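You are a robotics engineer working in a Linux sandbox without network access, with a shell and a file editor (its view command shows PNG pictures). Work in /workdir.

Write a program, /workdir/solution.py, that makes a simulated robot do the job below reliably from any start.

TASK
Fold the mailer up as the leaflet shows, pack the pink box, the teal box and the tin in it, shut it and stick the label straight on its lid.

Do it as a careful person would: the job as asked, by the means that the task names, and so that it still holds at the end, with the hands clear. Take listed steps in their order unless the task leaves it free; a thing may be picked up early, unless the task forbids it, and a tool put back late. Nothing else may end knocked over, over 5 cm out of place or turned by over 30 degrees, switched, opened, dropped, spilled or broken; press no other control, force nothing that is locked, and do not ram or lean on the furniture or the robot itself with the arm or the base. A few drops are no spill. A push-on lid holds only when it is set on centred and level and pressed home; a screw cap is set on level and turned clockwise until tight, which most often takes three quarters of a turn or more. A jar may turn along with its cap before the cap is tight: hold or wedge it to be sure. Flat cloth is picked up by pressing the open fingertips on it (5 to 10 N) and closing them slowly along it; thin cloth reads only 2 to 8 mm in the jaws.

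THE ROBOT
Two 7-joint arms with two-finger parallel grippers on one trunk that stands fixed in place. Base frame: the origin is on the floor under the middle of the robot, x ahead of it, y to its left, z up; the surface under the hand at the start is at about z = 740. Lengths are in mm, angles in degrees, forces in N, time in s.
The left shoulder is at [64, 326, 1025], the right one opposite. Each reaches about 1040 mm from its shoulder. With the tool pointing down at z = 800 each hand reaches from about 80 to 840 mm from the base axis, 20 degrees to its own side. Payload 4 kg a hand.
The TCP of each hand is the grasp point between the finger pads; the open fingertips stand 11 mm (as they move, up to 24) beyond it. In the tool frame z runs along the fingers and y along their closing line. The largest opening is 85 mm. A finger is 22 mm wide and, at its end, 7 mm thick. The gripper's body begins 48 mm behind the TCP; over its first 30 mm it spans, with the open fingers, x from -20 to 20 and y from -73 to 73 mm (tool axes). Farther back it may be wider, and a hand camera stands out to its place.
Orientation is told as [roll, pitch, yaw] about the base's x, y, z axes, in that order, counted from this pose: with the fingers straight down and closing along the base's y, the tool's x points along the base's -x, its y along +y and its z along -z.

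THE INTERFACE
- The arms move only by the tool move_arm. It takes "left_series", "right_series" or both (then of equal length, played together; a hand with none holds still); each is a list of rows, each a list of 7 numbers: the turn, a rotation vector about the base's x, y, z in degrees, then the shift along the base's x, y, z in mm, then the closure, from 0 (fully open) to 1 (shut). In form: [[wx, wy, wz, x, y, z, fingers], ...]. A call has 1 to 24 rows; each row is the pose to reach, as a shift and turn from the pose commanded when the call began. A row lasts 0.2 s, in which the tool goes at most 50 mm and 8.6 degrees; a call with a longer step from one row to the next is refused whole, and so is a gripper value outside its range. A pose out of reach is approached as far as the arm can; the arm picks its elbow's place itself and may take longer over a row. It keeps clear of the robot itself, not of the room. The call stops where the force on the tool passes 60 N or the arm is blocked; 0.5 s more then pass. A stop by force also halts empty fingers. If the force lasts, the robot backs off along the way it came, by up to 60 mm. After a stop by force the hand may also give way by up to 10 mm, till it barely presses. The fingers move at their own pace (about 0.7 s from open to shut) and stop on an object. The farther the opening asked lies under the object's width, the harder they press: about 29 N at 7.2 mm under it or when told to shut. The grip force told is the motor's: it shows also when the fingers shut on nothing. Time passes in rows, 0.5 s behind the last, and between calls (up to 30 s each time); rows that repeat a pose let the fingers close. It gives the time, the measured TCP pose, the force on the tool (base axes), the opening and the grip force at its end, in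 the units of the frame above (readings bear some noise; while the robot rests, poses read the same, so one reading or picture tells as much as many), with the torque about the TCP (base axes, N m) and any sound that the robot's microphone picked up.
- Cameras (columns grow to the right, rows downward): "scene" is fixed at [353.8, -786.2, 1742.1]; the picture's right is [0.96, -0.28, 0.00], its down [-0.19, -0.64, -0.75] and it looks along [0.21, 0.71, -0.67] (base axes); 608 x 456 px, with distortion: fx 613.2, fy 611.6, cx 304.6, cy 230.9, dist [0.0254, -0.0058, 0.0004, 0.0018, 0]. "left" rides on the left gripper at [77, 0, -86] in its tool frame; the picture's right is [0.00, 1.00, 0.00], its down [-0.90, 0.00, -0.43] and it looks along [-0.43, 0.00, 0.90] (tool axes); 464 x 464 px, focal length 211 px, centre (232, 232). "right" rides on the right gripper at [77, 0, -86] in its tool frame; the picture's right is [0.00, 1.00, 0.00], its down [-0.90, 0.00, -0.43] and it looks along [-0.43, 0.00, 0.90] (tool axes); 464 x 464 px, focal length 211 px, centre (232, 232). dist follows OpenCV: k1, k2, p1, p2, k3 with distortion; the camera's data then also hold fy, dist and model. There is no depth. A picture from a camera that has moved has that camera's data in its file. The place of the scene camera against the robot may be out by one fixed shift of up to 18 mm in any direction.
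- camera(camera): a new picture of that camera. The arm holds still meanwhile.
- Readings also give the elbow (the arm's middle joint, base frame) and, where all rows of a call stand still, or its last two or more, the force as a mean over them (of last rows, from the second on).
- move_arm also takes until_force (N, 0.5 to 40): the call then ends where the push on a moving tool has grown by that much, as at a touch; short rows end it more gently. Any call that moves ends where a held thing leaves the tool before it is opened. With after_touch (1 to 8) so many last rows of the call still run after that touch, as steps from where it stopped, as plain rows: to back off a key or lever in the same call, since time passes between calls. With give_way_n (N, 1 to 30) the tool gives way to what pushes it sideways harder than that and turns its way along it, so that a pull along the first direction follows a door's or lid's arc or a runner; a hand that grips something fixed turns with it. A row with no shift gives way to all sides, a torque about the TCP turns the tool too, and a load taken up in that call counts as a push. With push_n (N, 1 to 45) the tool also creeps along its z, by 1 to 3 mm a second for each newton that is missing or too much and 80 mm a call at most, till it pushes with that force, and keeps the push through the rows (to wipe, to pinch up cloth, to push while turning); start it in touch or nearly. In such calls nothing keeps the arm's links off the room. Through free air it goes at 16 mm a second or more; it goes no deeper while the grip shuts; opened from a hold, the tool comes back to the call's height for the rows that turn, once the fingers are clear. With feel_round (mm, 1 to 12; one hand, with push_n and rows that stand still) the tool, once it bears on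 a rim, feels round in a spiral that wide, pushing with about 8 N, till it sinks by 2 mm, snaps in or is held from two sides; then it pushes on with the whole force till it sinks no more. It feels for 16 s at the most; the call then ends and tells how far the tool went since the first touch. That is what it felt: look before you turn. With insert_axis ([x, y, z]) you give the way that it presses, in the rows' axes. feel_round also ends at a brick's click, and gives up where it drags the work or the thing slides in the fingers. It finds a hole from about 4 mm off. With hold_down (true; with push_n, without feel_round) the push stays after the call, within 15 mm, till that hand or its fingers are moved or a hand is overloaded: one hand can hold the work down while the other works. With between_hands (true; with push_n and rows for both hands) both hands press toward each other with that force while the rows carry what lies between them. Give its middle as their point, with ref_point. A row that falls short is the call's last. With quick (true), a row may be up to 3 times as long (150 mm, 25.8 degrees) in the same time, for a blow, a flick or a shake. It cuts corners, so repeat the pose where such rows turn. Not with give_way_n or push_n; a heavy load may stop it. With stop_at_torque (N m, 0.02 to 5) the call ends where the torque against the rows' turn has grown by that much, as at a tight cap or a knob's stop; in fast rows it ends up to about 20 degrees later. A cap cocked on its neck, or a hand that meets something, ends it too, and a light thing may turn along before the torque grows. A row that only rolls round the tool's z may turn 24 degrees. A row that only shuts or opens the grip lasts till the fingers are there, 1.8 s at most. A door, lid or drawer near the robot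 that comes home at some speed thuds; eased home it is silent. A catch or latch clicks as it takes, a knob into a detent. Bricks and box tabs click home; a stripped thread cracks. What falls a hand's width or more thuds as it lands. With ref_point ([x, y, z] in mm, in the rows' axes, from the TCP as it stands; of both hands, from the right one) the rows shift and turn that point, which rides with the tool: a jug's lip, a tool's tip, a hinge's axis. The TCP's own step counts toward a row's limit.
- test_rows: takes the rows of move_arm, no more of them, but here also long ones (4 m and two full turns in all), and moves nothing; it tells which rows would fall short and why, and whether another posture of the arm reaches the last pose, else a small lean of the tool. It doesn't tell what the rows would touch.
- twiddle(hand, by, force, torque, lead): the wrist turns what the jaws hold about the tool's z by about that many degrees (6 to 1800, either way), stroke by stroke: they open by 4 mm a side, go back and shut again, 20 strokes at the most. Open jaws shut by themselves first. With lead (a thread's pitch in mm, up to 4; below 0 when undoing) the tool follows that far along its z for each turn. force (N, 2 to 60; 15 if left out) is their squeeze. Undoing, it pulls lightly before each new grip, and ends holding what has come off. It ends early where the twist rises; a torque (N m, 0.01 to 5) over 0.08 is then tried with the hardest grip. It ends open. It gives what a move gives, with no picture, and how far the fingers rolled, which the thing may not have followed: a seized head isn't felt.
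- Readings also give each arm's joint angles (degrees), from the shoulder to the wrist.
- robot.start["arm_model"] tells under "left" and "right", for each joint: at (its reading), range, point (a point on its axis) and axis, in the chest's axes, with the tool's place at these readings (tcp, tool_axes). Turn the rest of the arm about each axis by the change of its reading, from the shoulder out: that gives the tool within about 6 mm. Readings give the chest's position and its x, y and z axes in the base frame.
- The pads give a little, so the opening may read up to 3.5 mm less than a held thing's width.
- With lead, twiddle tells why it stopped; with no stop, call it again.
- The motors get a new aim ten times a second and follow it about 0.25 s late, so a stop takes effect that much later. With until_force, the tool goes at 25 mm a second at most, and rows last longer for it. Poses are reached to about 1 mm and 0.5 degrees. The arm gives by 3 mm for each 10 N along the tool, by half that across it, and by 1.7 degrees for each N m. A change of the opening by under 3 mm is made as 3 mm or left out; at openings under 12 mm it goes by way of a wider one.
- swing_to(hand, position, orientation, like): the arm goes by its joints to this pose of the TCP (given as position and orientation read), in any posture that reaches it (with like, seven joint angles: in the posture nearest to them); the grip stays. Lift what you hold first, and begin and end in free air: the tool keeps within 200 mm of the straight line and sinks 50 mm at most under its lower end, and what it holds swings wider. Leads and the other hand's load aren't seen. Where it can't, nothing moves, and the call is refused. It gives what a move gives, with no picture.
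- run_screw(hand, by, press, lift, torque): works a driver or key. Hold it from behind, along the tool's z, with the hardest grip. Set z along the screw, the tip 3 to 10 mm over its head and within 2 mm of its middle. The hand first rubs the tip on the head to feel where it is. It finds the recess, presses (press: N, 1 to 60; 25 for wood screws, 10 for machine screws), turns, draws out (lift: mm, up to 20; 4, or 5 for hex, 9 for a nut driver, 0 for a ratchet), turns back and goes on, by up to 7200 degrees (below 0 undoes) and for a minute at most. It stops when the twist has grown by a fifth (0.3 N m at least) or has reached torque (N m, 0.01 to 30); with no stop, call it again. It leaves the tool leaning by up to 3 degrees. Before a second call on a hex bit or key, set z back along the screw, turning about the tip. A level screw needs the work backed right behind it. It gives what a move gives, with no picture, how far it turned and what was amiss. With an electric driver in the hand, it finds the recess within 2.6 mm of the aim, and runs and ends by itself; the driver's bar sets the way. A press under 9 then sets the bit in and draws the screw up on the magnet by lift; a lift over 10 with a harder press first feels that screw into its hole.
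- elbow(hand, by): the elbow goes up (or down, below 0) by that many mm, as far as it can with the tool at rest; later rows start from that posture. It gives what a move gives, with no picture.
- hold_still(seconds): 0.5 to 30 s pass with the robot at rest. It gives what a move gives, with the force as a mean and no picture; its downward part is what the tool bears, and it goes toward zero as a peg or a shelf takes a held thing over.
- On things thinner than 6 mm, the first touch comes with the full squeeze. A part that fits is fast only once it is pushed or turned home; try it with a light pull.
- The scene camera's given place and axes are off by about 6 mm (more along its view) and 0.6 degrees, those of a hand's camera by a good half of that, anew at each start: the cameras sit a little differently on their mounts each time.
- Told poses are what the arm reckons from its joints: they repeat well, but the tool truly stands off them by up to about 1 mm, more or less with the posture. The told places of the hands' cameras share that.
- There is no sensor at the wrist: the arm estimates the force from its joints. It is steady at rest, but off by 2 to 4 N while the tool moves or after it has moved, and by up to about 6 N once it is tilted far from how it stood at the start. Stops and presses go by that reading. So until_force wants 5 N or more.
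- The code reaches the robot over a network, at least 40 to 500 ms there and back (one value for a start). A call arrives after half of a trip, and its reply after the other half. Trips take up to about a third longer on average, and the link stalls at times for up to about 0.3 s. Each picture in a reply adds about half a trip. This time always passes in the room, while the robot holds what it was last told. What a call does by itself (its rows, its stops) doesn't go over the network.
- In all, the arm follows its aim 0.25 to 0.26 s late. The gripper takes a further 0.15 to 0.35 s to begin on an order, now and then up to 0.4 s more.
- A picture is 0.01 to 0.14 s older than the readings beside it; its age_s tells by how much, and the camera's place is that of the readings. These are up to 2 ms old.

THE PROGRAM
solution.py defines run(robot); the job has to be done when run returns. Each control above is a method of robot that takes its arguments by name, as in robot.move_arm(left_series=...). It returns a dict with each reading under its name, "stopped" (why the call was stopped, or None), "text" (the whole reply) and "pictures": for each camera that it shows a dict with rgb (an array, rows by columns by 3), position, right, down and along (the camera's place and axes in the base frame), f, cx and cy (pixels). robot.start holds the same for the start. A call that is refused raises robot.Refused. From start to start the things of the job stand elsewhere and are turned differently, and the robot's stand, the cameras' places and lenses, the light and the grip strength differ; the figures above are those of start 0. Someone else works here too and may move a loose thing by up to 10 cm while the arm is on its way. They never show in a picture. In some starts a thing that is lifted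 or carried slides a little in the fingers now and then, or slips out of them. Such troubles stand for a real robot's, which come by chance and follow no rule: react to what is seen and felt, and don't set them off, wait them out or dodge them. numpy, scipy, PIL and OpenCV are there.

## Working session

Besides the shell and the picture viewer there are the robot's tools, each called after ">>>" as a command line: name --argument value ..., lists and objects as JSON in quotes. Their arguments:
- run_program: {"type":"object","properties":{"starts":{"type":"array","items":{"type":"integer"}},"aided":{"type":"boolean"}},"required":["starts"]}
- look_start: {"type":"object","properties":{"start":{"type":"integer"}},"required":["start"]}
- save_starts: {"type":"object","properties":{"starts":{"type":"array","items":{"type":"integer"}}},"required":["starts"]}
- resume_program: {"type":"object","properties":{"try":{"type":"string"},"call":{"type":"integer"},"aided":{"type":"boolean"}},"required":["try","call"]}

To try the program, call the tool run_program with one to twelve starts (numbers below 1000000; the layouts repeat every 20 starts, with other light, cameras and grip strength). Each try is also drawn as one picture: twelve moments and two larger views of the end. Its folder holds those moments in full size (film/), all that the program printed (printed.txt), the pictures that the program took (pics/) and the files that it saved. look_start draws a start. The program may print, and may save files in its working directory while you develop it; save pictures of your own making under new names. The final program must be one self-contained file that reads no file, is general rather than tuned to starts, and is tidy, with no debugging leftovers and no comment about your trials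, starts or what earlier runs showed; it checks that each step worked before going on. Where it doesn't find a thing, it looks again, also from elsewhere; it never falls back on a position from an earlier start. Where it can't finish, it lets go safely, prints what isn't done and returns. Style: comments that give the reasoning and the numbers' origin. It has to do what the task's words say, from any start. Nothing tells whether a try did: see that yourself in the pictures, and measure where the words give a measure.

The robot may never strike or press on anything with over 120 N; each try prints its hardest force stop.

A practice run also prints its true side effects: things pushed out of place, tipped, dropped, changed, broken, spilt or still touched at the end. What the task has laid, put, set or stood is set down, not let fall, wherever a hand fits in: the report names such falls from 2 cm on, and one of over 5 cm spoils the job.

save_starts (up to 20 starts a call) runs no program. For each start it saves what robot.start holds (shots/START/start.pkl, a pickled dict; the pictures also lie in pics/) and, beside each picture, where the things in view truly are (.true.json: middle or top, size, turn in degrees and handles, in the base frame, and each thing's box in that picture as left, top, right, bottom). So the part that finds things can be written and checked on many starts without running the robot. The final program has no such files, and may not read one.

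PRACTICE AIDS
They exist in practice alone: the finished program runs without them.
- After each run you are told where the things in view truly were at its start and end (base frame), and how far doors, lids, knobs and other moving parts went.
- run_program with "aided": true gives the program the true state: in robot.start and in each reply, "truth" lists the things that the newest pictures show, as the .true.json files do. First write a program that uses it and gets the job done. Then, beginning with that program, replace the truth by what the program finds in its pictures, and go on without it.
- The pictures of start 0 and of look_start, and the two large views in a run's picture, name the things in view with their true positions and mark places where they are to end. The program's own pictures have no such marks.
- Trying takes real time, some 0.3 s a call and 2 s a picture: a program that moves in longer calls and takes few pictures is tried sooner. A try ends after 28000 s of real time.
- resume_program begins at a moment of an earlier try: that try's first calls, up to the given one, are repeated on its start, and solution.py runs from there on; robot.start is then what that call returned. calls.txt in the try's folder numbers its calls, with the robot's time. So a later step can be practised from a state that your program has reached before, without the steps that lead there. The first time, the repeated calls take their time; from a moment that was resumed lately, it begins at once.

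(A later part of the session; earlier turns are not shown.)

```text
truly, at the start (base frame, mm): mailer middle [663.0, 52.0, 741.0], turned 107.0 degrees; pink box middle [662.0, 356.0, 752.0], turned -25.0 degrees; mailer inside top [659.0, 51.0, 743.0], turned 107.0 degrees; teal box middle [792.0, 213.0, 752.0], turned 173.0 degrees; tin middle [535.0, 251.0, 750.0], turned 46.0 degrees; label middle [730.0, -201.0, 816.0], turned -99.0 degrees; mailer left lid wing middle [551.0, -86.0, 741.0], turned to 0.0 degrees (shut 90.0, open 0.0); mailer tuck flap middle [457.0, -11.0, 741.0], turned to -0.0 degrees (shut 90.0, open 0.0); mailer right inner wall middle [612.0, 218.0, 741.0], turned to 0.0 degrees (shut 90.0, open 0.0); mailer right back ear middle [561.0, 137.0, 741.0], turned to 0.0 degrees (shut 90.0, open 0.0); mailer right lid wing middle [493.0, 104.0, 741.0], turned to 0.0 degrees (shut 90.0, open 0.0); mailer right wall top middle [620.0, 192.0, 741.0], turned to 0.0 degrees (shut 90.0, open 0.0); mailer right outer wall middle [628.0, 165.0, 741.0], turned to -0.0 degrees (shut 90.0, open 0.0); mailer lid middle [523.0, 9.0, 741.0], turned to -0.0 degrees (shut 90.0, open 0.0); mailer left back ear middle [626.0, -75.0, 741.0], turned to 0.0 degrees (shut 90.0, open 0.0); mailer right front ear middle [700.0, 180.0, 741.0], turned to -0.0 degrees (shut 90.0, open 0.0)
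truly, at the end (base frame, mm): mailer middle [578.0, -15.0, 741.0], turned -90.0 degrees; mailer inside top [582.0, -15.0, 743.0], turned -90.0 degrees; label middle [579.0, -34.0, 790.0], turned -91.0 degrees; mailer right wall top middle [577.0, -105.0, 791.0], turned to 89.3 degrees (shut 90.0, open 0.0); mailer right outer wall middle [577.0, -108.0, 766.0], turned to 89.4 degrees (shut 90.0, open 0.0); mailer right inner wall middle [577.0, -101.0, 767.0], turned to 89.9 degrees (shut 90.0, open 0.0); mailer left wall top middle [578.0, 76.0, 790.0], turned to 93.6 degrees (shut 90.0, open 0.0); mailer right lid wing middle [578.0, -94.0, 771.0], turned to 97.8 degrees (shut 90.0, open 0.0); mailer left outer wall middle [578.0, 79.0, 766.0], turned to 89.4 degrees (shut 90.0, open 0.0); mailer left inner wall middle [578.0, 72.0, 766.0], turned to 85.6 degrees (shut 90.0, open 0.0); label feeder middle [783.0, -209.0, 777.0], turned -99.0 degrees; mailer lid middle [578.0, -15.0, 788.0], turned to 91.5 degrees (shut 90.0, open 0.0); mailer front wall middle [528.0, -14.0, 766.0], turned to 89.3 degrees (shut 90.0, open 0.0); mailer tuck flap middle [531.0, -15.0, 765.0], turned to 88.0 degrees (shut 90.0, open 0.0)
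truly, parts that move: mailer left lid wing turns from 90 (shut) to 0 (open) degrees: 0 at the start, -0.8 to 172 on the way, 97.7 at the end; mailer tuck flap turns from 90 (shut) to 0 (open) degrees: -0 at the start, -0 to 119.4 on the way, 88 at the end; mailer right inner wall turns from 90 (shut) to 0 (open) degrees: 0 at the start, 0 to 108.3 on the way, 89.9 at the end; mailer right back ear turns from 90 (shut) to 0 (open) degrees: 0 at the start, -76.5 to 146.2 on the way, 89.4 at the end; mailer right lid wing turns from 90 (shut) to 0 (open) degrees: 0 at the start, -0.1 to 172 on the way, 97.8 at the end; mailer right wall top turns from 90 (shut) to 0 (open) degrees: 0 at the start, 0 to 98.4 on the way, 89.3 at the end; mailer right outer wall turns from 90 (shut) to 0 (open) degrees: -0 at the start, -0.1 to 90.5 on the way, 89.4 at the end; mailer lid turns from 90 (shut) to 0 (open) degrees: -0 at the start, -2 to 91.5 on the way, 91.5 at the end
The mailer is folded, packed, shut and labelled.

start 347: the program ran to its end; ended at 954 s after 375 calls; force stops 0; side effects: none; picture: runs/115_start347/film.png
truly, at the start (base frame, mm): mailer middle [628.0, -142.0, 741.0], turned 118.0 degrees; pink box middle [622.0, 131.0, 752.0], turned -48.0 degrees; mailer inside top [625.0, -144.0, 743.0], turned 118.0 degrees; teal box middle [519.0, 204.0, 752.0], turned -46.0 degrees; tin middle [549.0, 332.0, 750.0], turned -123.0 degrees; label middle [682.0, -406.0, 816.0], turned -104.0 degrees; mailer lid middle [499.0, -211.0, 741.0], turned to -0.0 degrees (shut 90.0, open 0.0); mailer back wall middle [563.0, -177.0, 741.0], turned to -0.0 degrees (shut 90.0, open 0.0); mailer right lid wing middle [451.0, -123.0, 741.0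], turned to 0.0 degrees (shut 90.0, open 0.0); mailer tuck flap middle [438.0, -243.0, 741.0], turned to -0.0 degrees (shut 90.0, open 0.0); mailer right back ear middle [512.0, -78.0, 741.0], turned to 0.0 degrees (shut 90.0, open 0.0); mailer left lid wing middle [545.0, -299.0, 741.0], turned to 0.0 degrees (shut 90.0, open 0.0); mailer left back ear middle [617.0, -274.0, 741.0], turned to 0.0 degrees (shut 90.0, open 0.0); mailer right inner wall middle [547.0, 11.0, 741.0], turned to 0.0 degrees (shut 90.0, open 0.0); mailer right outer wall middle [573.0, -38.0, 741.0], turned to -0.0 degrees (shut 90.0, open 0.0); mailer right wall top middle [560.0, -13.0, 741.0], turned to 0.0 degrees (shut 90.0, open 0.0)
truly, at the end (base frame, mm): mailer middle [577.0, 20.0, 741.0], turned -90.0 degrees; mailer inside top [581.0, 20.0, 743.0], turned -90.0 degrees; label middle [580.0, 1.0, 790.0], turned -89.0 degrees; clear hood middle [583.0, 535.0, 768.0], turned -90.0 degrees; mailer left wall top middle [576.0, 110.0, 791.0], turned to 88.4 degrees (shut 90.0, open 0.0); label feeder middle [734.0, -418.0, 777.0], turned -104.0 degrees; mailer left outer wall middle [576.0, 113.0, 766.0], turned to 89.4 degrees (shut 90.0, open 0.0); mailer left inner wall middle [576.0, 106.0, 767.0], turned to 90.8 degrees (shut 90.0, open 0.0); mailer right wall top middle [577.0, -70.0, 790.0], turned to 92.9 degrees (shut 90.0, open 0.0); rose gold name plate middle [733.0, 462.0, 760.0], turned -90.0 degrees; mailer right outer wall middle [577.0, -74.0, 766.0], turned to 89.4 degrees (shut 90.0, open 0.0); white gold name plate middle [733.0, 510.0, 760.0], turned -90.0 degrees; mailer right inner wall middle [577.0, -66.0, 766.0], turned to 86.3 degrees (shut 90.0, open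 0.0); mailer right lid wing middle [578.0, -60.0, 771.0], turned to 97.2 degrees (shut 90.0, open 0.0); slotted strip middle [733.0, 510.0, 747.0], turned -90.0 degrees; yellow gold name plate middle [733.0, 558.0, 760.0], turned -90.0 degrees
truly, parts that move: mailer lid turns from 90 (shut) to 0 (open) degrees: -0 at the start, -1.3 to 91.5 on the way, 91.5 at the end; mailer back wall turns from 90 (shut) to 0 (open) degrees: -0 at the start, -0 to 161.7 on the way, 91.3 at the end; mailer right lid wing turns from 90 (shut) to 0 (open) degrees: 0 at the start, 0 to 172 on the way, 97.2 at the end; mailer tuck flap turns from 90 (shut) to 0 (open) degrees: -0 at the start, -0 to 120 on the way, 88 at the end; mailer right back ear turns from 90 (shut) to 0 (open) degrees: 0 at the start, -75.7 to 147.7 on the way, 89.4 at the end; mailer left lid wing turns from 90 (shut) to 0 (open) degrees: 0 at the start, -0.3 to 172 on the way, 97.8 at the end; mailer left back ear turns from 90 (shut) to 0 (open) degrees: 0 at the start, -75.7 to 146.2 on the way, 89.4 at the end; mailer right inner wall turns from 90 (shut) to 0 (open) degrees: 0 at the start, 0 to 109.8 on the way, 86.3 at the end
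While trying to drag the mailer: the left hand does not have the ear (its jaws read 0.0 mm)
The mailer is folded, packed, shut and labelled.

start 348: the program ran to its end; ended at 961 s after 341 calls; force stops 0; side effects: none; picture: runs/115_start348/film.png
truly, at the start (base frame, mm): mailer middle [496.0, -62.0, 741.0], turned 39.0 degrees; pink box middle [512.0, 279.0, 752.0], turned -24.0 degrees; mailer inside top [494.0, -59.0, 743.0], turned 39.0 degrees; teal box middle [751.0, 175.0, 752.0], turned -126.0 degrees; tin middle [521.0, 351.0, 750.0], turned 175.0 degrees; label middle [625.0, -394.0, 816.0], turned -59.0 degrees; mailer left front ear middle [454.0, -188.0, 741.0], turned to -0.0 degrees (shut 90.0, open 0.0); mailer left outer wall middle [404.0, -135.0, 741.0], turned to -0.0 degrees (shut 90.0, open 0.0); mailer left wall top middle [382.0, -153.0, 741.0], turned to -0.0 degrees (shut 90.0, open 0.0); mailer left inner wall middle [361.0, -170.0, 741.0], turned to -0.0 degrees (shut 90.0, open 0.0); mailer right lid wing middle [482.0, 115.0, 741.0], turned to 0.0 degrees (shut 90.0, open 0.0); mailer left back ear middle [364.0, -74.0, 741.0], turned to 0.0 degrees (shut 90.0, open 0.0); mailer front wall middle [542.0, -120.0, 741.0], turned to 0.0 degrees (shut 90.0, open 0.0); mailer right back ear middle [538.0, 64.0, 741.0], turned to 0.0 degrees (shut 90.0, open 0.0); mailer tuck flap middle [362.0, 107.0, 741.0], turned to -0.0 degrees (shut 90.0, open 0.0); mailer back wall middle [450.0, -4.0, 741.0], turned to -0.0 degrees (shut 90.0, open 0.0)
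truly, at the end (base frame, mm): mailer middle [573.0, 30.0, 741.0], turned -88.0 degrees; mailer inside top [577.0, 30.0, 743.0], turned -88.0 degrees; label middle [576.0, 12.0, 790.0], turned -89.0 degrees; clear hood middle [483.0, 535.0, 768.0], turned -90.0 degrees; label feeder middle [670.0, -367.0, 777.0], turned -59.0 degrees; rose gold name plate middle [633.0, 462.0, 760.0], turned -90.0 degrees; white gold name plate middle [633.0, 510.0, 760.0], turned -90.0 degrees; mailer left wall top middle [571.0, 120.0, 790.0], turned to 93.6 degrees (shut 90.0, open 0.0); slotted strip middle [633.0, 510.0, 747.0], turned -90.0 degrees; mailer left outer wall middle [571.0, 123.0, 766.0], turned to 89.4 degrees (shut 90.0, open 0.0); yellow gold name plate middle [633.0, 558.0, 760.0], turned -90.0 degrees; mailer left inner wall middle [571.0, 116.0, 766.0], turned to 85.6 degrees (shut 90.0, open 0.0); mailer right wall top middle [575.0, -60.0, 790.0], turned to 93.4 degrees (shut 90.0, open 0.0); mailer right outer wall middle [576.0, -64.0, 766.0], turned to 89.4 degrees (shut 90.0, open 0.0); mailer right inner wall middle [575.0, -56.0, 766.0], turned to 85.7 degrees (shut 90.0, open 0.0); mailer right lid wing middle [576.0, -50.0, 771.0], turned to 97.6 degrees (shut 90.0, open 0.0)
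truly, parts that move: mailer left front ear turns from 90 (shut) to 0 (open) degrees: -0 at the start, -78.4 to 150.7 on the way, 89.4 at the end; mailer left outer wall turns from 90 (shut) to 0 (open) degrees: -0 at the start, -0.1 to 90.5 on the way, 89.4 at the end; mailer left wall top turns from 90 (shut) to 0 (open) degrees: -0 at the start, -0.6 to 97.6 on the way, 93.6 at the end; mailer left inner wall turns from 90 (shut) to 0 (open) degrees: -0 at the start, -0 to 109.7 on the way, 85.6 at the end; mailer right lid wing turns from 90 (shut) to 0 (open) degrees: 0 at the start, -0.3 to 172 on the way, 97.6 at the end; mailer left back ear turns from 90 (shut) to 0 (open) degrees: 0 at the start, -76.9 to 142.4 on the way, 89.4 at the end; mailer front wall turns from 90 (shut) to 0 (open) degrees: 0 at the start, 0 to 160.7 on the way, 89.3 at the end; mailer right back ear turns from 90 (shut) to 0 (open) degrees: 0 at the start, -76.9 to 146 on the way, 89.4 at the end
The mailer is folded, packed, shut and labelled.

start 349: the program ran to its end; ended at 960 s after 339 calls; force stops 0; side effects: none; picture: runs/115_start349/film.png
truly, at the start (base frame, mm): mailer middle [627.0, -57.0, 741.0], turned -85.0 degrees; pink box middle [533.0, 268.0, 752.0], turned 130.0 degrees; mailer inside top [631.0, -57.0, 743.0], turned -85.0 degrees; teal box middle [754.0, 178.0, 752.0], turned -117.0 degrees; tin middle [618.0, 244.0, 750.0], turned -143.0 degrees; label middle [741.0, -336.0, 816.0], turned -104.0 degrees; mailer right front ear middle [564.0, -175.0, 741.0], turned to -0.0 degrees (shut 90.0, open 0.0); mailer right outer wall middle [637.0, -175.0, 741.0], turned to -0.0 degrees (shut 90.0, open 0.0); mailer right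 wall top middle [640.0, -203.0, 741.0], turned to 0.0 degrees (shut 90.0, open 0.0); mailer right inner wall middle [642.0, -230.0, 741.0], turned to 0.0 degrees (shut 90.0, open 0.0); mailer front wall middle [553.0, -64.0, 741.0], turned to 0.0 degrees (shut 90.0, open 0.0); mailer right back ear middle [709.0, -161.0, 741.0], turned to 0.0 degrees (shut 90.0, open 0.0); mailer back wall middle [701.0, -51.0, 741.0], turned to -0.0 degrees (shut 90.0, open 0.0); mailer left front ear middle [544.0, 47.0, 741.0], turned to -0.0 degrees (shut 90.0, open 0.0); mailer left inner wall middle [611.0, 115.0, 741.0], turned to 0.0 degrees (shut 90.0, open 0.0); mailer left wall top middle [614.0, 88.0, 741.0], turned to 0.0 degrees (shut 90.0, open 0.0)
truly, at the end (base frame, mm): mailer middle [573.0, 32.0, 741.0], turned -88.0 degrees; mailer inside top [577.0, 32.0, 743.0], turned -88.0 degrees; label middle [578.0, 14.0, 790.0], turned -88.0 degrees; clear hood middle [583.0, 535.0, 768.0], turned -90.0 degrees; mailer left wall top middle [569.0, 122.0, 790.0], turned to 92.8 degrees (shut 90.0, open 0.0); mailer left outer wall middle [569.0, 125.0, 766.0], turned to 89.4 degrees (shut 90.0, open 0.0); mailer left inner wall middle [570.0, 118.0, 766.0], turned to 86.4 degrees (shut 90.0, open 0.0); rose gold name plate middle [733.0, 462.0, 760.0], turned -90.0 degrees; mailer right wall top middle [577.0, -59.0, 790.0], turned to 93.8 degrees (shut 90.0, open 0.0); label feeder middle [792.0, -348.0, 777.0], turned -104.0 degrees; mailer right outer wall middle [577.0, -62.0, 766.0], turned to 89.4 degrees (shut 90.0, open 0.0); slotted strip middle [733.0, 510.0, 747.0], turned -90.0 degrees; mailer right inner wall middle [577.0, -55.0, 766.0], turned to 85.3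 degrees (shut 90.0, open 0.0); mailer right lid wing middle [577.0, -48.0, 771.0], turned to 97.0 degrees (shut 90.0, open 0.0); mailer lid middle [574.0, 32.0, 788.0], turned to 91.5 degrees (shut 90.0, open 0.0); mailer front wall middle [523.0, 30.0, 766.0], turned to 89.2 degrees (shut 90.0, open 0.0)
truly, parts that move: mailer right front ear turns from 90 (shut) to 0 (open) degrees: -0 at the start, -77.5 to 149.6 on the way, 89.4 at the end; mailer right outer wall turns from 90 (shut) to 0 (open) degrees: -0 at the start, -0 to 90.5 on the way, 89.4 at the end; mailer right wall top turns from 90 (shut) to 0 (open) degrees: 0 at the start, 0 to 98.4 on the way, 93.8 at the end; mailer right inner wall turns from 90 (shut) to 0 (open) degrees: 0 at the start, 0 to 109.5 on the way, 85.3 at the end; mailer front wall turns from 90 (shut) to 0 (open) degrees: 0 at the start, -0.3 to 160.4 on the way, 89.2 at the end; mailer right back ear turns from 90 (shut) to 0 (open) degrees: 0 at the start, -76.9 to 143.5 on the way, 89.4 at the end; mailer back wall turns from 90 (shut) to 0 (open) degrees: -0 at the start, -0 to 162 on the way, 91.3 at the end; mailer left front ear turns from 90 (shut) to 0 (open) degrees: -0 at the start, -77.7 to 147.8 on the way, 89.4 at the end
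The mailer is folded, packed, shut and labelled.

start 359: the program ran to its end; ended at 1021 s after 361 calls; force stops 0; side effects: none; picture: runs/115_start359/film.png
truly, at the start (base frame, mm): mailer middle [622.0, -50.0, 741.0], turned -116.0 degrees; pink box middle [642.0, 189.0, 752.0], turned -85.0 degrees; mailer inside top [625.0, -52.0, 743.0], turned -116.0 degrees; teal box middle [688.0, 360.0, 752.0], turned -120.0 degrees; tin middle [738.0, 207.0, 750.0], turned 164.0 degrees; label middle [664.0, -349.0, 816.0], turned -69.0 degrees; mailer right wall top middle [557.0, -181.0, 741.0], turned to 0.0 degrees (shut 90.0, open 0.0); mailer right inner wall middle [545.0, -205.0, 741.0], turned to 0.0 degrees (shut 90.0, open 0.0); mailer right front ear middle [507.0, -118.0, 741.0], turned to -0.0 degrees (shut 90.0, open 0.0); mailer right outer wall middle [569.0, -156.0, 741.0], turned to -0.0 degrees (shut 90.0, open 0.0); mailer right back ear middle [637.0, -182.0, 741.0], turned to 0.0 degrees (shut 90.0, open 0.0); mailer front wall middle [556.0, -18.0, 741.0], turned to 0.0 degrees (shut 90.0, open 0.0); mailer left front ear middle [606.0, 81.0, 741.0], turned to -0.0 degrees (shut 90.0, open 0.0); mailer back wall middle [688.0, -84.0, 741.0], turned to -0.0 degrees (shut 90.0, open 0.0); mailer right lid wing middle [709.0, -205.0, 741.0], turned to 0.0 degrees (shut 90.0, open 0.0); label feeder middle [713.0, -330.0, 777.0], turned -69.0 degrees
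truly, at the end (base frame, mm): mailer middle [578.0, 35.0, 741.0], turned -90.0 degrees; mailer inside top [582.0, 35.0, 743.0], turned -90.0 degrees; label middle [579.0, 18.0, 790.0], turned -90.0 degrees; mailer left wall top middle [577.0, 125.0, 790.0], turned to 90.7 degrees (shut 90.0, open 0.0); label feeder middle [714.0, -329.0, 777.0], turned -69.0 degrees; mailer left outer wall middle [577.0, 128.0, 766.0], turned to 89.4 degrees (shut 90.0, open 0.0); mailer left lid wing middle [578.0, 115.0, 771.0], turned to 97.5 degrees (shut 90.0, open 0.0); mailer right wall top middle [579.0, -55.0, 790.0], turned to 93.8 degrees (shut 90.0, open 0.0); mailer right outer wall middle [579.0, -59.0, 766.0], turned to 89.4 degrees (shut 90.0, open 0.0); mailer lid middle [579.0, 35.0, 788.0], turned to 91.5 degrees (shut 90.0, open 0.0); mailer right inner wall middle [579.0, -51.0, 766.0], turned to 85.4 degrees (shut 90.0, open 0.0); mailer right lid wing middle [579.0, -45.0, 771.0], turned to 97.6 degrees (shut 90.0, open 0.0); mailer front wall middle [528.0, 35.0, 766.0], turned to 89.2 degrees (shut 90.0, open 0.0); mailer tuck flap middle [531.0, 34.0, 765.0], turned to 88.0 degrees (shut 90.0, open 0.0)
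truly, parts that move: mailer right wall top turns from 90 (shut) to 0 (open) degrees: 0 at the start, 0 to 98.4 on the way, 93.8 at the end; mailer right inner wall turns from 90 (shut) to 0 (open) degrees: 0 at the start, 0 to 109.1 on the way, 85.4 at the end; mailer right front ear turns from 90 (shut) to 0 (open) degrees: -0 at the start, -77.4 to 150.4 on the way, 89.4 at the end; mailer right outer wall turns from 90 (shut) to 0 (open) degrees: -0 at the start, -0 to 90.5 on the way, 89.4 at the end; mailer right back ear turns from 90 (shut) to 0 (open) degrees: 0 at the start, -75.4 to 143.7 on the way, 89.4 at the end; mailer front wall turns from 90 (shut) to 0 (open) degrees: 0 at the start, -0.7 to 160.4 on the way, 89.2 at the end; mailer left front ear turns from 90 (shut) to 0 (open) degrees: -0 at the start, -77.5 to 148.6 on the way, 89.4 at the end; mailer back wall turns from 90 (shut) to 0 (open) degrees: -0 at the start, -0 to 161.6 on the way, 91.3 at the end
The mailer is folded, packed, shut and labelled.

start 350: the program ran to its end; ended at 1065 s after 355 calls; force stops 0; side effects: none; picture: runs/115_start350/film.png
truly, at the start (base frame, mm): mailer middle [628.0, 147.0, 741.0], turned 61.0 degrees; pink box middle [844.0, 204.0, 752.0], turned 7.0 degrees; mailer inside top [624.0, 149.0, 743.0], turned 61.0 degrees; teal box middle [853.0, 294.0, 752.0], turned -22.0 degrees; tin middle [638.0, 408.0, 750.0], turned 116.0 degrees; label middle [744.0, -327.0, 816.0], turned -88.0 degrees; mailer right lid wing middle [548.0, 305.0, 741.0], turned to 0.0 degrees (shut 90.0, open 0.0); mailer left inner wall middle [543.0, -4.0, 741.0], turned to 0.0 degrees (shut 90.0, open 0.0); mailer tuck flap middle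 [440.0, 252.0, 741.0], turned to -0.0 degrees (shut 90.0, open 0.0); mailer left wall top middle [557.0, 19.0, 741.0], turned to 0.0 degrees (shut 90.0, open 0.0); mailer right back ear middle [619.0, 279.0, 741.0], turned to 0.0 degrees (shut 90.0, open 0.0); mailer lid middle [500.0, 218.0, 741.0], turned to -0.0 degrees (shut 90.0, open 0.0); mailer left outer wall middle [570.0, 44.0, 741.0], turned to -0.0 degrees (shut 90.0, open 0.0); mailer left front ear middle [637.0, 14.0, 741.0], turned to -0.0 degrees (shut 90.0, open 0.0); mailer back wall middle [563.0, 183.0, 741.0], turned to -0.0 degrees (shut 90.0, open 0.0); clear hood middle [633.0, 585.0, 768.0], turned -90.0 degrees
truly, at the end (base frame, mm): mailer middle [579.0, 27.0, 741.0], turned -88.0 degrees; mailer inside top [583.0, 27.0, 743.0], turned -88.0 degrees; label middle [581.0, 9.0, 790.0], turned -88.0 degrees; mailer left wall top middle [577.0, 117.0, 790.0], turned to 93.4 degrees (shut 90.0, open 0.0); mailer left outer wall middle [576.0, 121.0, 766.0], turned to 89.4 degrees (shut 90.0, open 0.0); mailer left inner wall middle [577.0, 114.0, 766.0], turned to 85.7 degrees (shut 90.0, open 0.0); clear hood middle [633.0, 585.0, 768.0], turned -90.0 degrees; mailer right wall top middle [582.0, -63.0, 791.0], turned to 89.8 degrees (shut 90.0, open 0.0); mailer right outer wall middle [582.0, -66.0, 766.0], turned to 89.4 degrees (shut 90.0, open 0.0); mailer right inner wall middle [582.0, -59.0, 767.0], turned to 89.4 degrees (shut 90.0, open 0.0); label feeder middle [797.0, -325.0, 777.0], turned -88.0 degrees; mailer lid middle [580.0, 27.0, 788.0], turned to 91.5 degrees (shut 90.0, open 0.0); mailer front wall middle [530.0, 26.0, 766.0], turned to 89.2 degrees (shut 90.0,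 open 0.0); mailer tuck flap middle [533.0, 25.0, 765.0], turned to 88.0 degrees (shut 90.0, open 0.0); rose gold name plate middle [783.0, 512.0, 760.0], turned -90.0 degrees
truly, parts that move: mailer right lid wing turns from 90 (shut) to 0 (open) degrees: 0 at the start, 0 to 172 on the way, 97.5 at the end; mailer left inner wall turns from 90 (shut) to 0 (open) degrees: 0 at the start, -0.1 to 109.7 on the way, 85.7 at the end; mailer tuck flap turns from 90 (shut) to 0 (open) degrees: -0 at the start, -0 to 123.4 on the way, 88 at the end; mailer left wall top turns from 90 (shut) to 0 (open) degrees: 0 at the start, -0.7 to 98.2 on the way, 93.4 at the end; mailer right back ear turns from 90 (shut) to 0 (open) degrees: 0 at the start, -75.9 to 146.9 on the way, 89.4 at the end; mailer lid turns from 90 (shut) to 0 (open) degrees: -0 at the start, -1.6 to 91.5 on the way, 91.5 at the end; mailer left outer wall turns from 90 (shut) to 0 (open) degrees: -0 at the start, -0 to 90.5 on the way, 89.4 at the end; mailer left front ear turns from 90 (shut) to 0 (open) degrees: -0 at the start, -77.8 to 149.6 on the way, 89.4 at the end
While trying to drag the mailer: the right hand does not have the ear (its jaws read 0.0 mm)
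The mailer is folded, packed, shut and labelled.
```

```bash
cd /workdir && cmp solution.py final_115.py && echo same && wc -l solution.py && python3 -m py_compile solution.py && ls runs | tail -14 && grep -n "open(\|truth\|imwrite\|\.save(" solution.py | head
```

```text
same
1932 solution.py
113_start339
114_start339
115_start340
115_start341
115_start342
115_start343
115_start344
115_start345
115_start346
115_start347
115_start348
115_start349
115_start350
115_start359
```

```bash
cd /workdir && ls runs/115_start347 runs/115_start344 && ls runs/115_start344/film && cat runs/115_start344/printed.txt | tail -30
```

```text
runs/115_start344:
calls.txt
film
film.png
pics
printed.txt
solution.py

runs/115_start347:
calls.txt
film
film.png
pics
printed.txt
solution.py
00_0s.png
01_31s.png
02_86s.png
03_110s.png
04_151s.png
05_201s.png
06_294s.png
07_370s.png
08_462s.png
09_580s.png
10_799s.png
11_912s.png
The mailer is folded, packed, shut and labelled.
```

View /workdir/runs/115_start344/film.png

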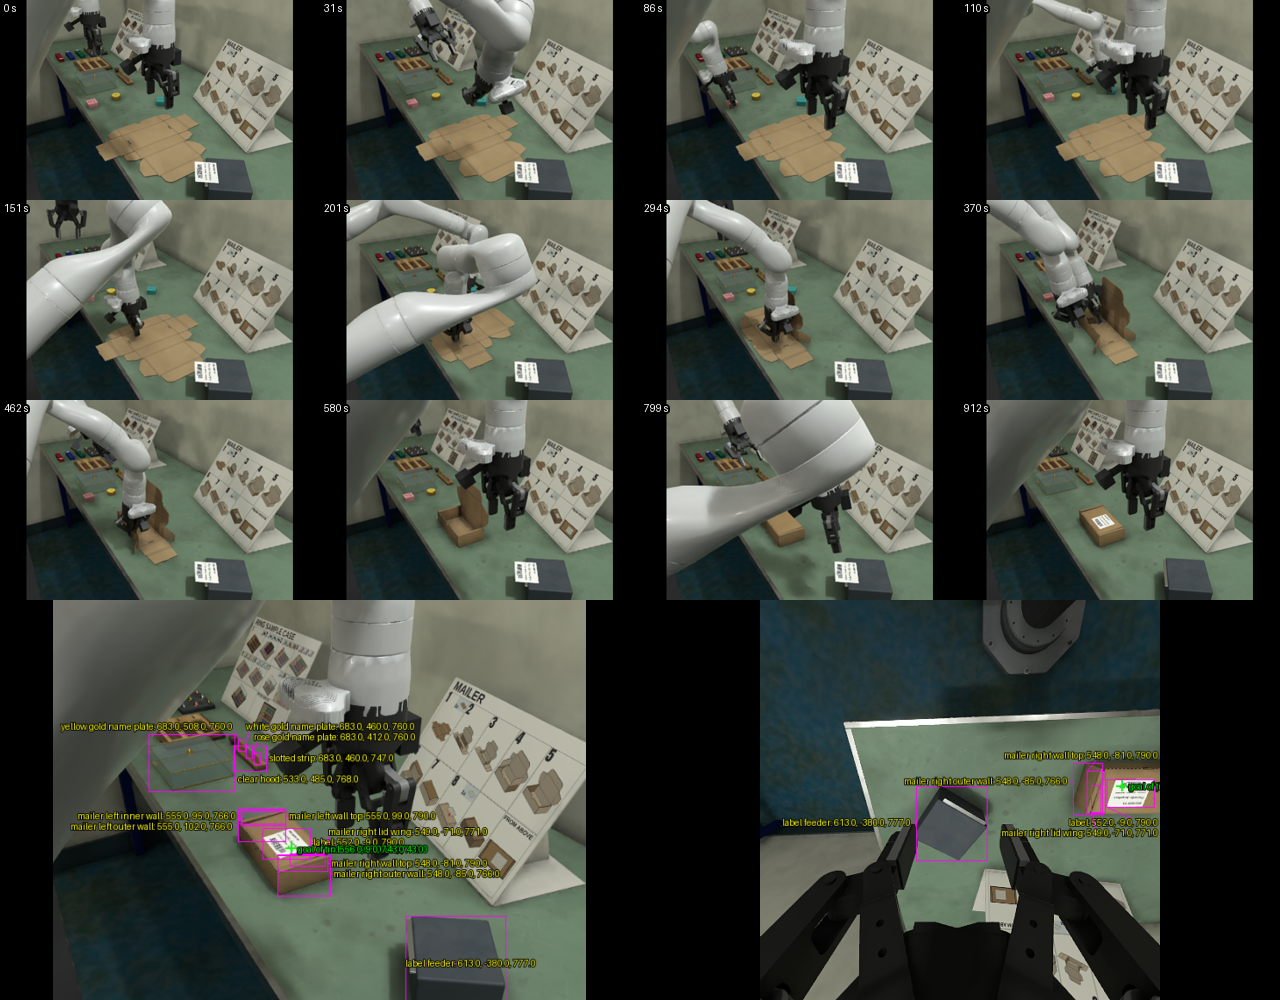

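View /workdir/runs/115_start347/film.png

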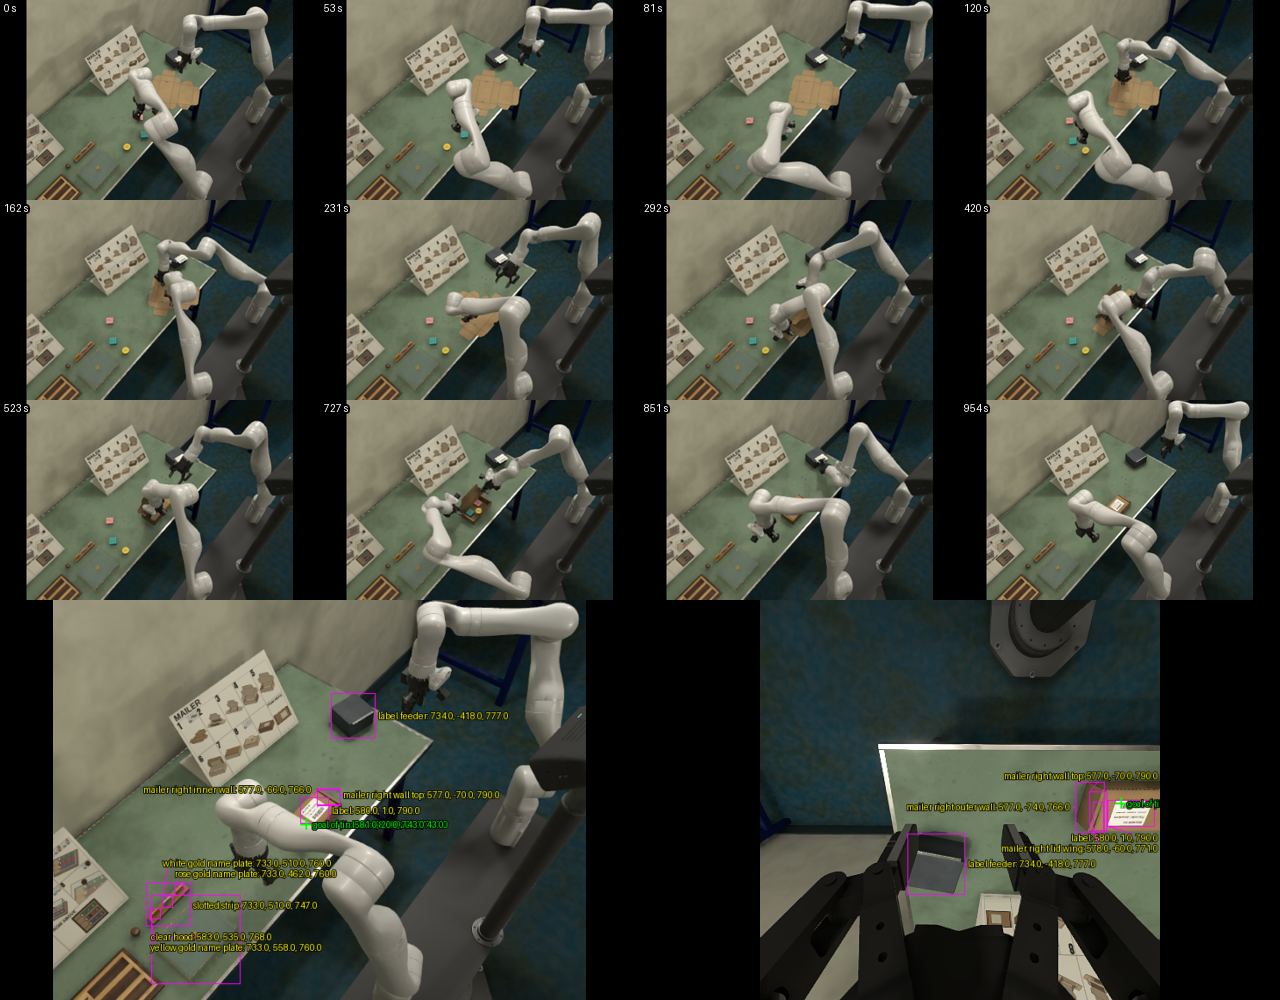

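```bash
cd /workdir && for d in runs/115_start*; do echo "$d: $(cmp -s $d/solution.py solution.py && echo same-file) | $(tr '\n' '|' < $d/printed.txt)"; done
```

```text
runs/115_start340: same-file | The mailer is folded, packed, shut and labelled.|
runs/115_start341: same-file | The mailer is folded, packed, shut and labelled.|
runs/115_start342: same-file | The mailer is folded, packed, shut and labelled.|
runs/115_start343: same-file | The mailer is folded, packed, shut and labelled.|
runs/115_start344: same-file | The mailer is folded, packed, shut and labelled.|
runs/115_start345: same-file | The mailer is folded, packed, shut and labelled.|
runs/115_start346: same-file | The mailer is folded, packed, shut and labelled.|
runs/115_start347: same-file | While trying to drag the mailer: the left hand does not have the ear (its jaws read 0.0 mm)|The mailer is folded, packed, shut and labelled.|
runs/115_start348: same-file | The mailer is folded, packed, shut and labelled.|
runs/115_start349: same-file | The mailer is folded, packed, shut and labelled.|
runs/115_start350: same-file | While trying to drag the mailer: the right hand does not have the ear (its jaws read 0.0 mm)|The mailer is folded, packed, shut and labelled.|
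runs/115_start359: same-file | The mailer is folded, packed, shut and labelled.|
```

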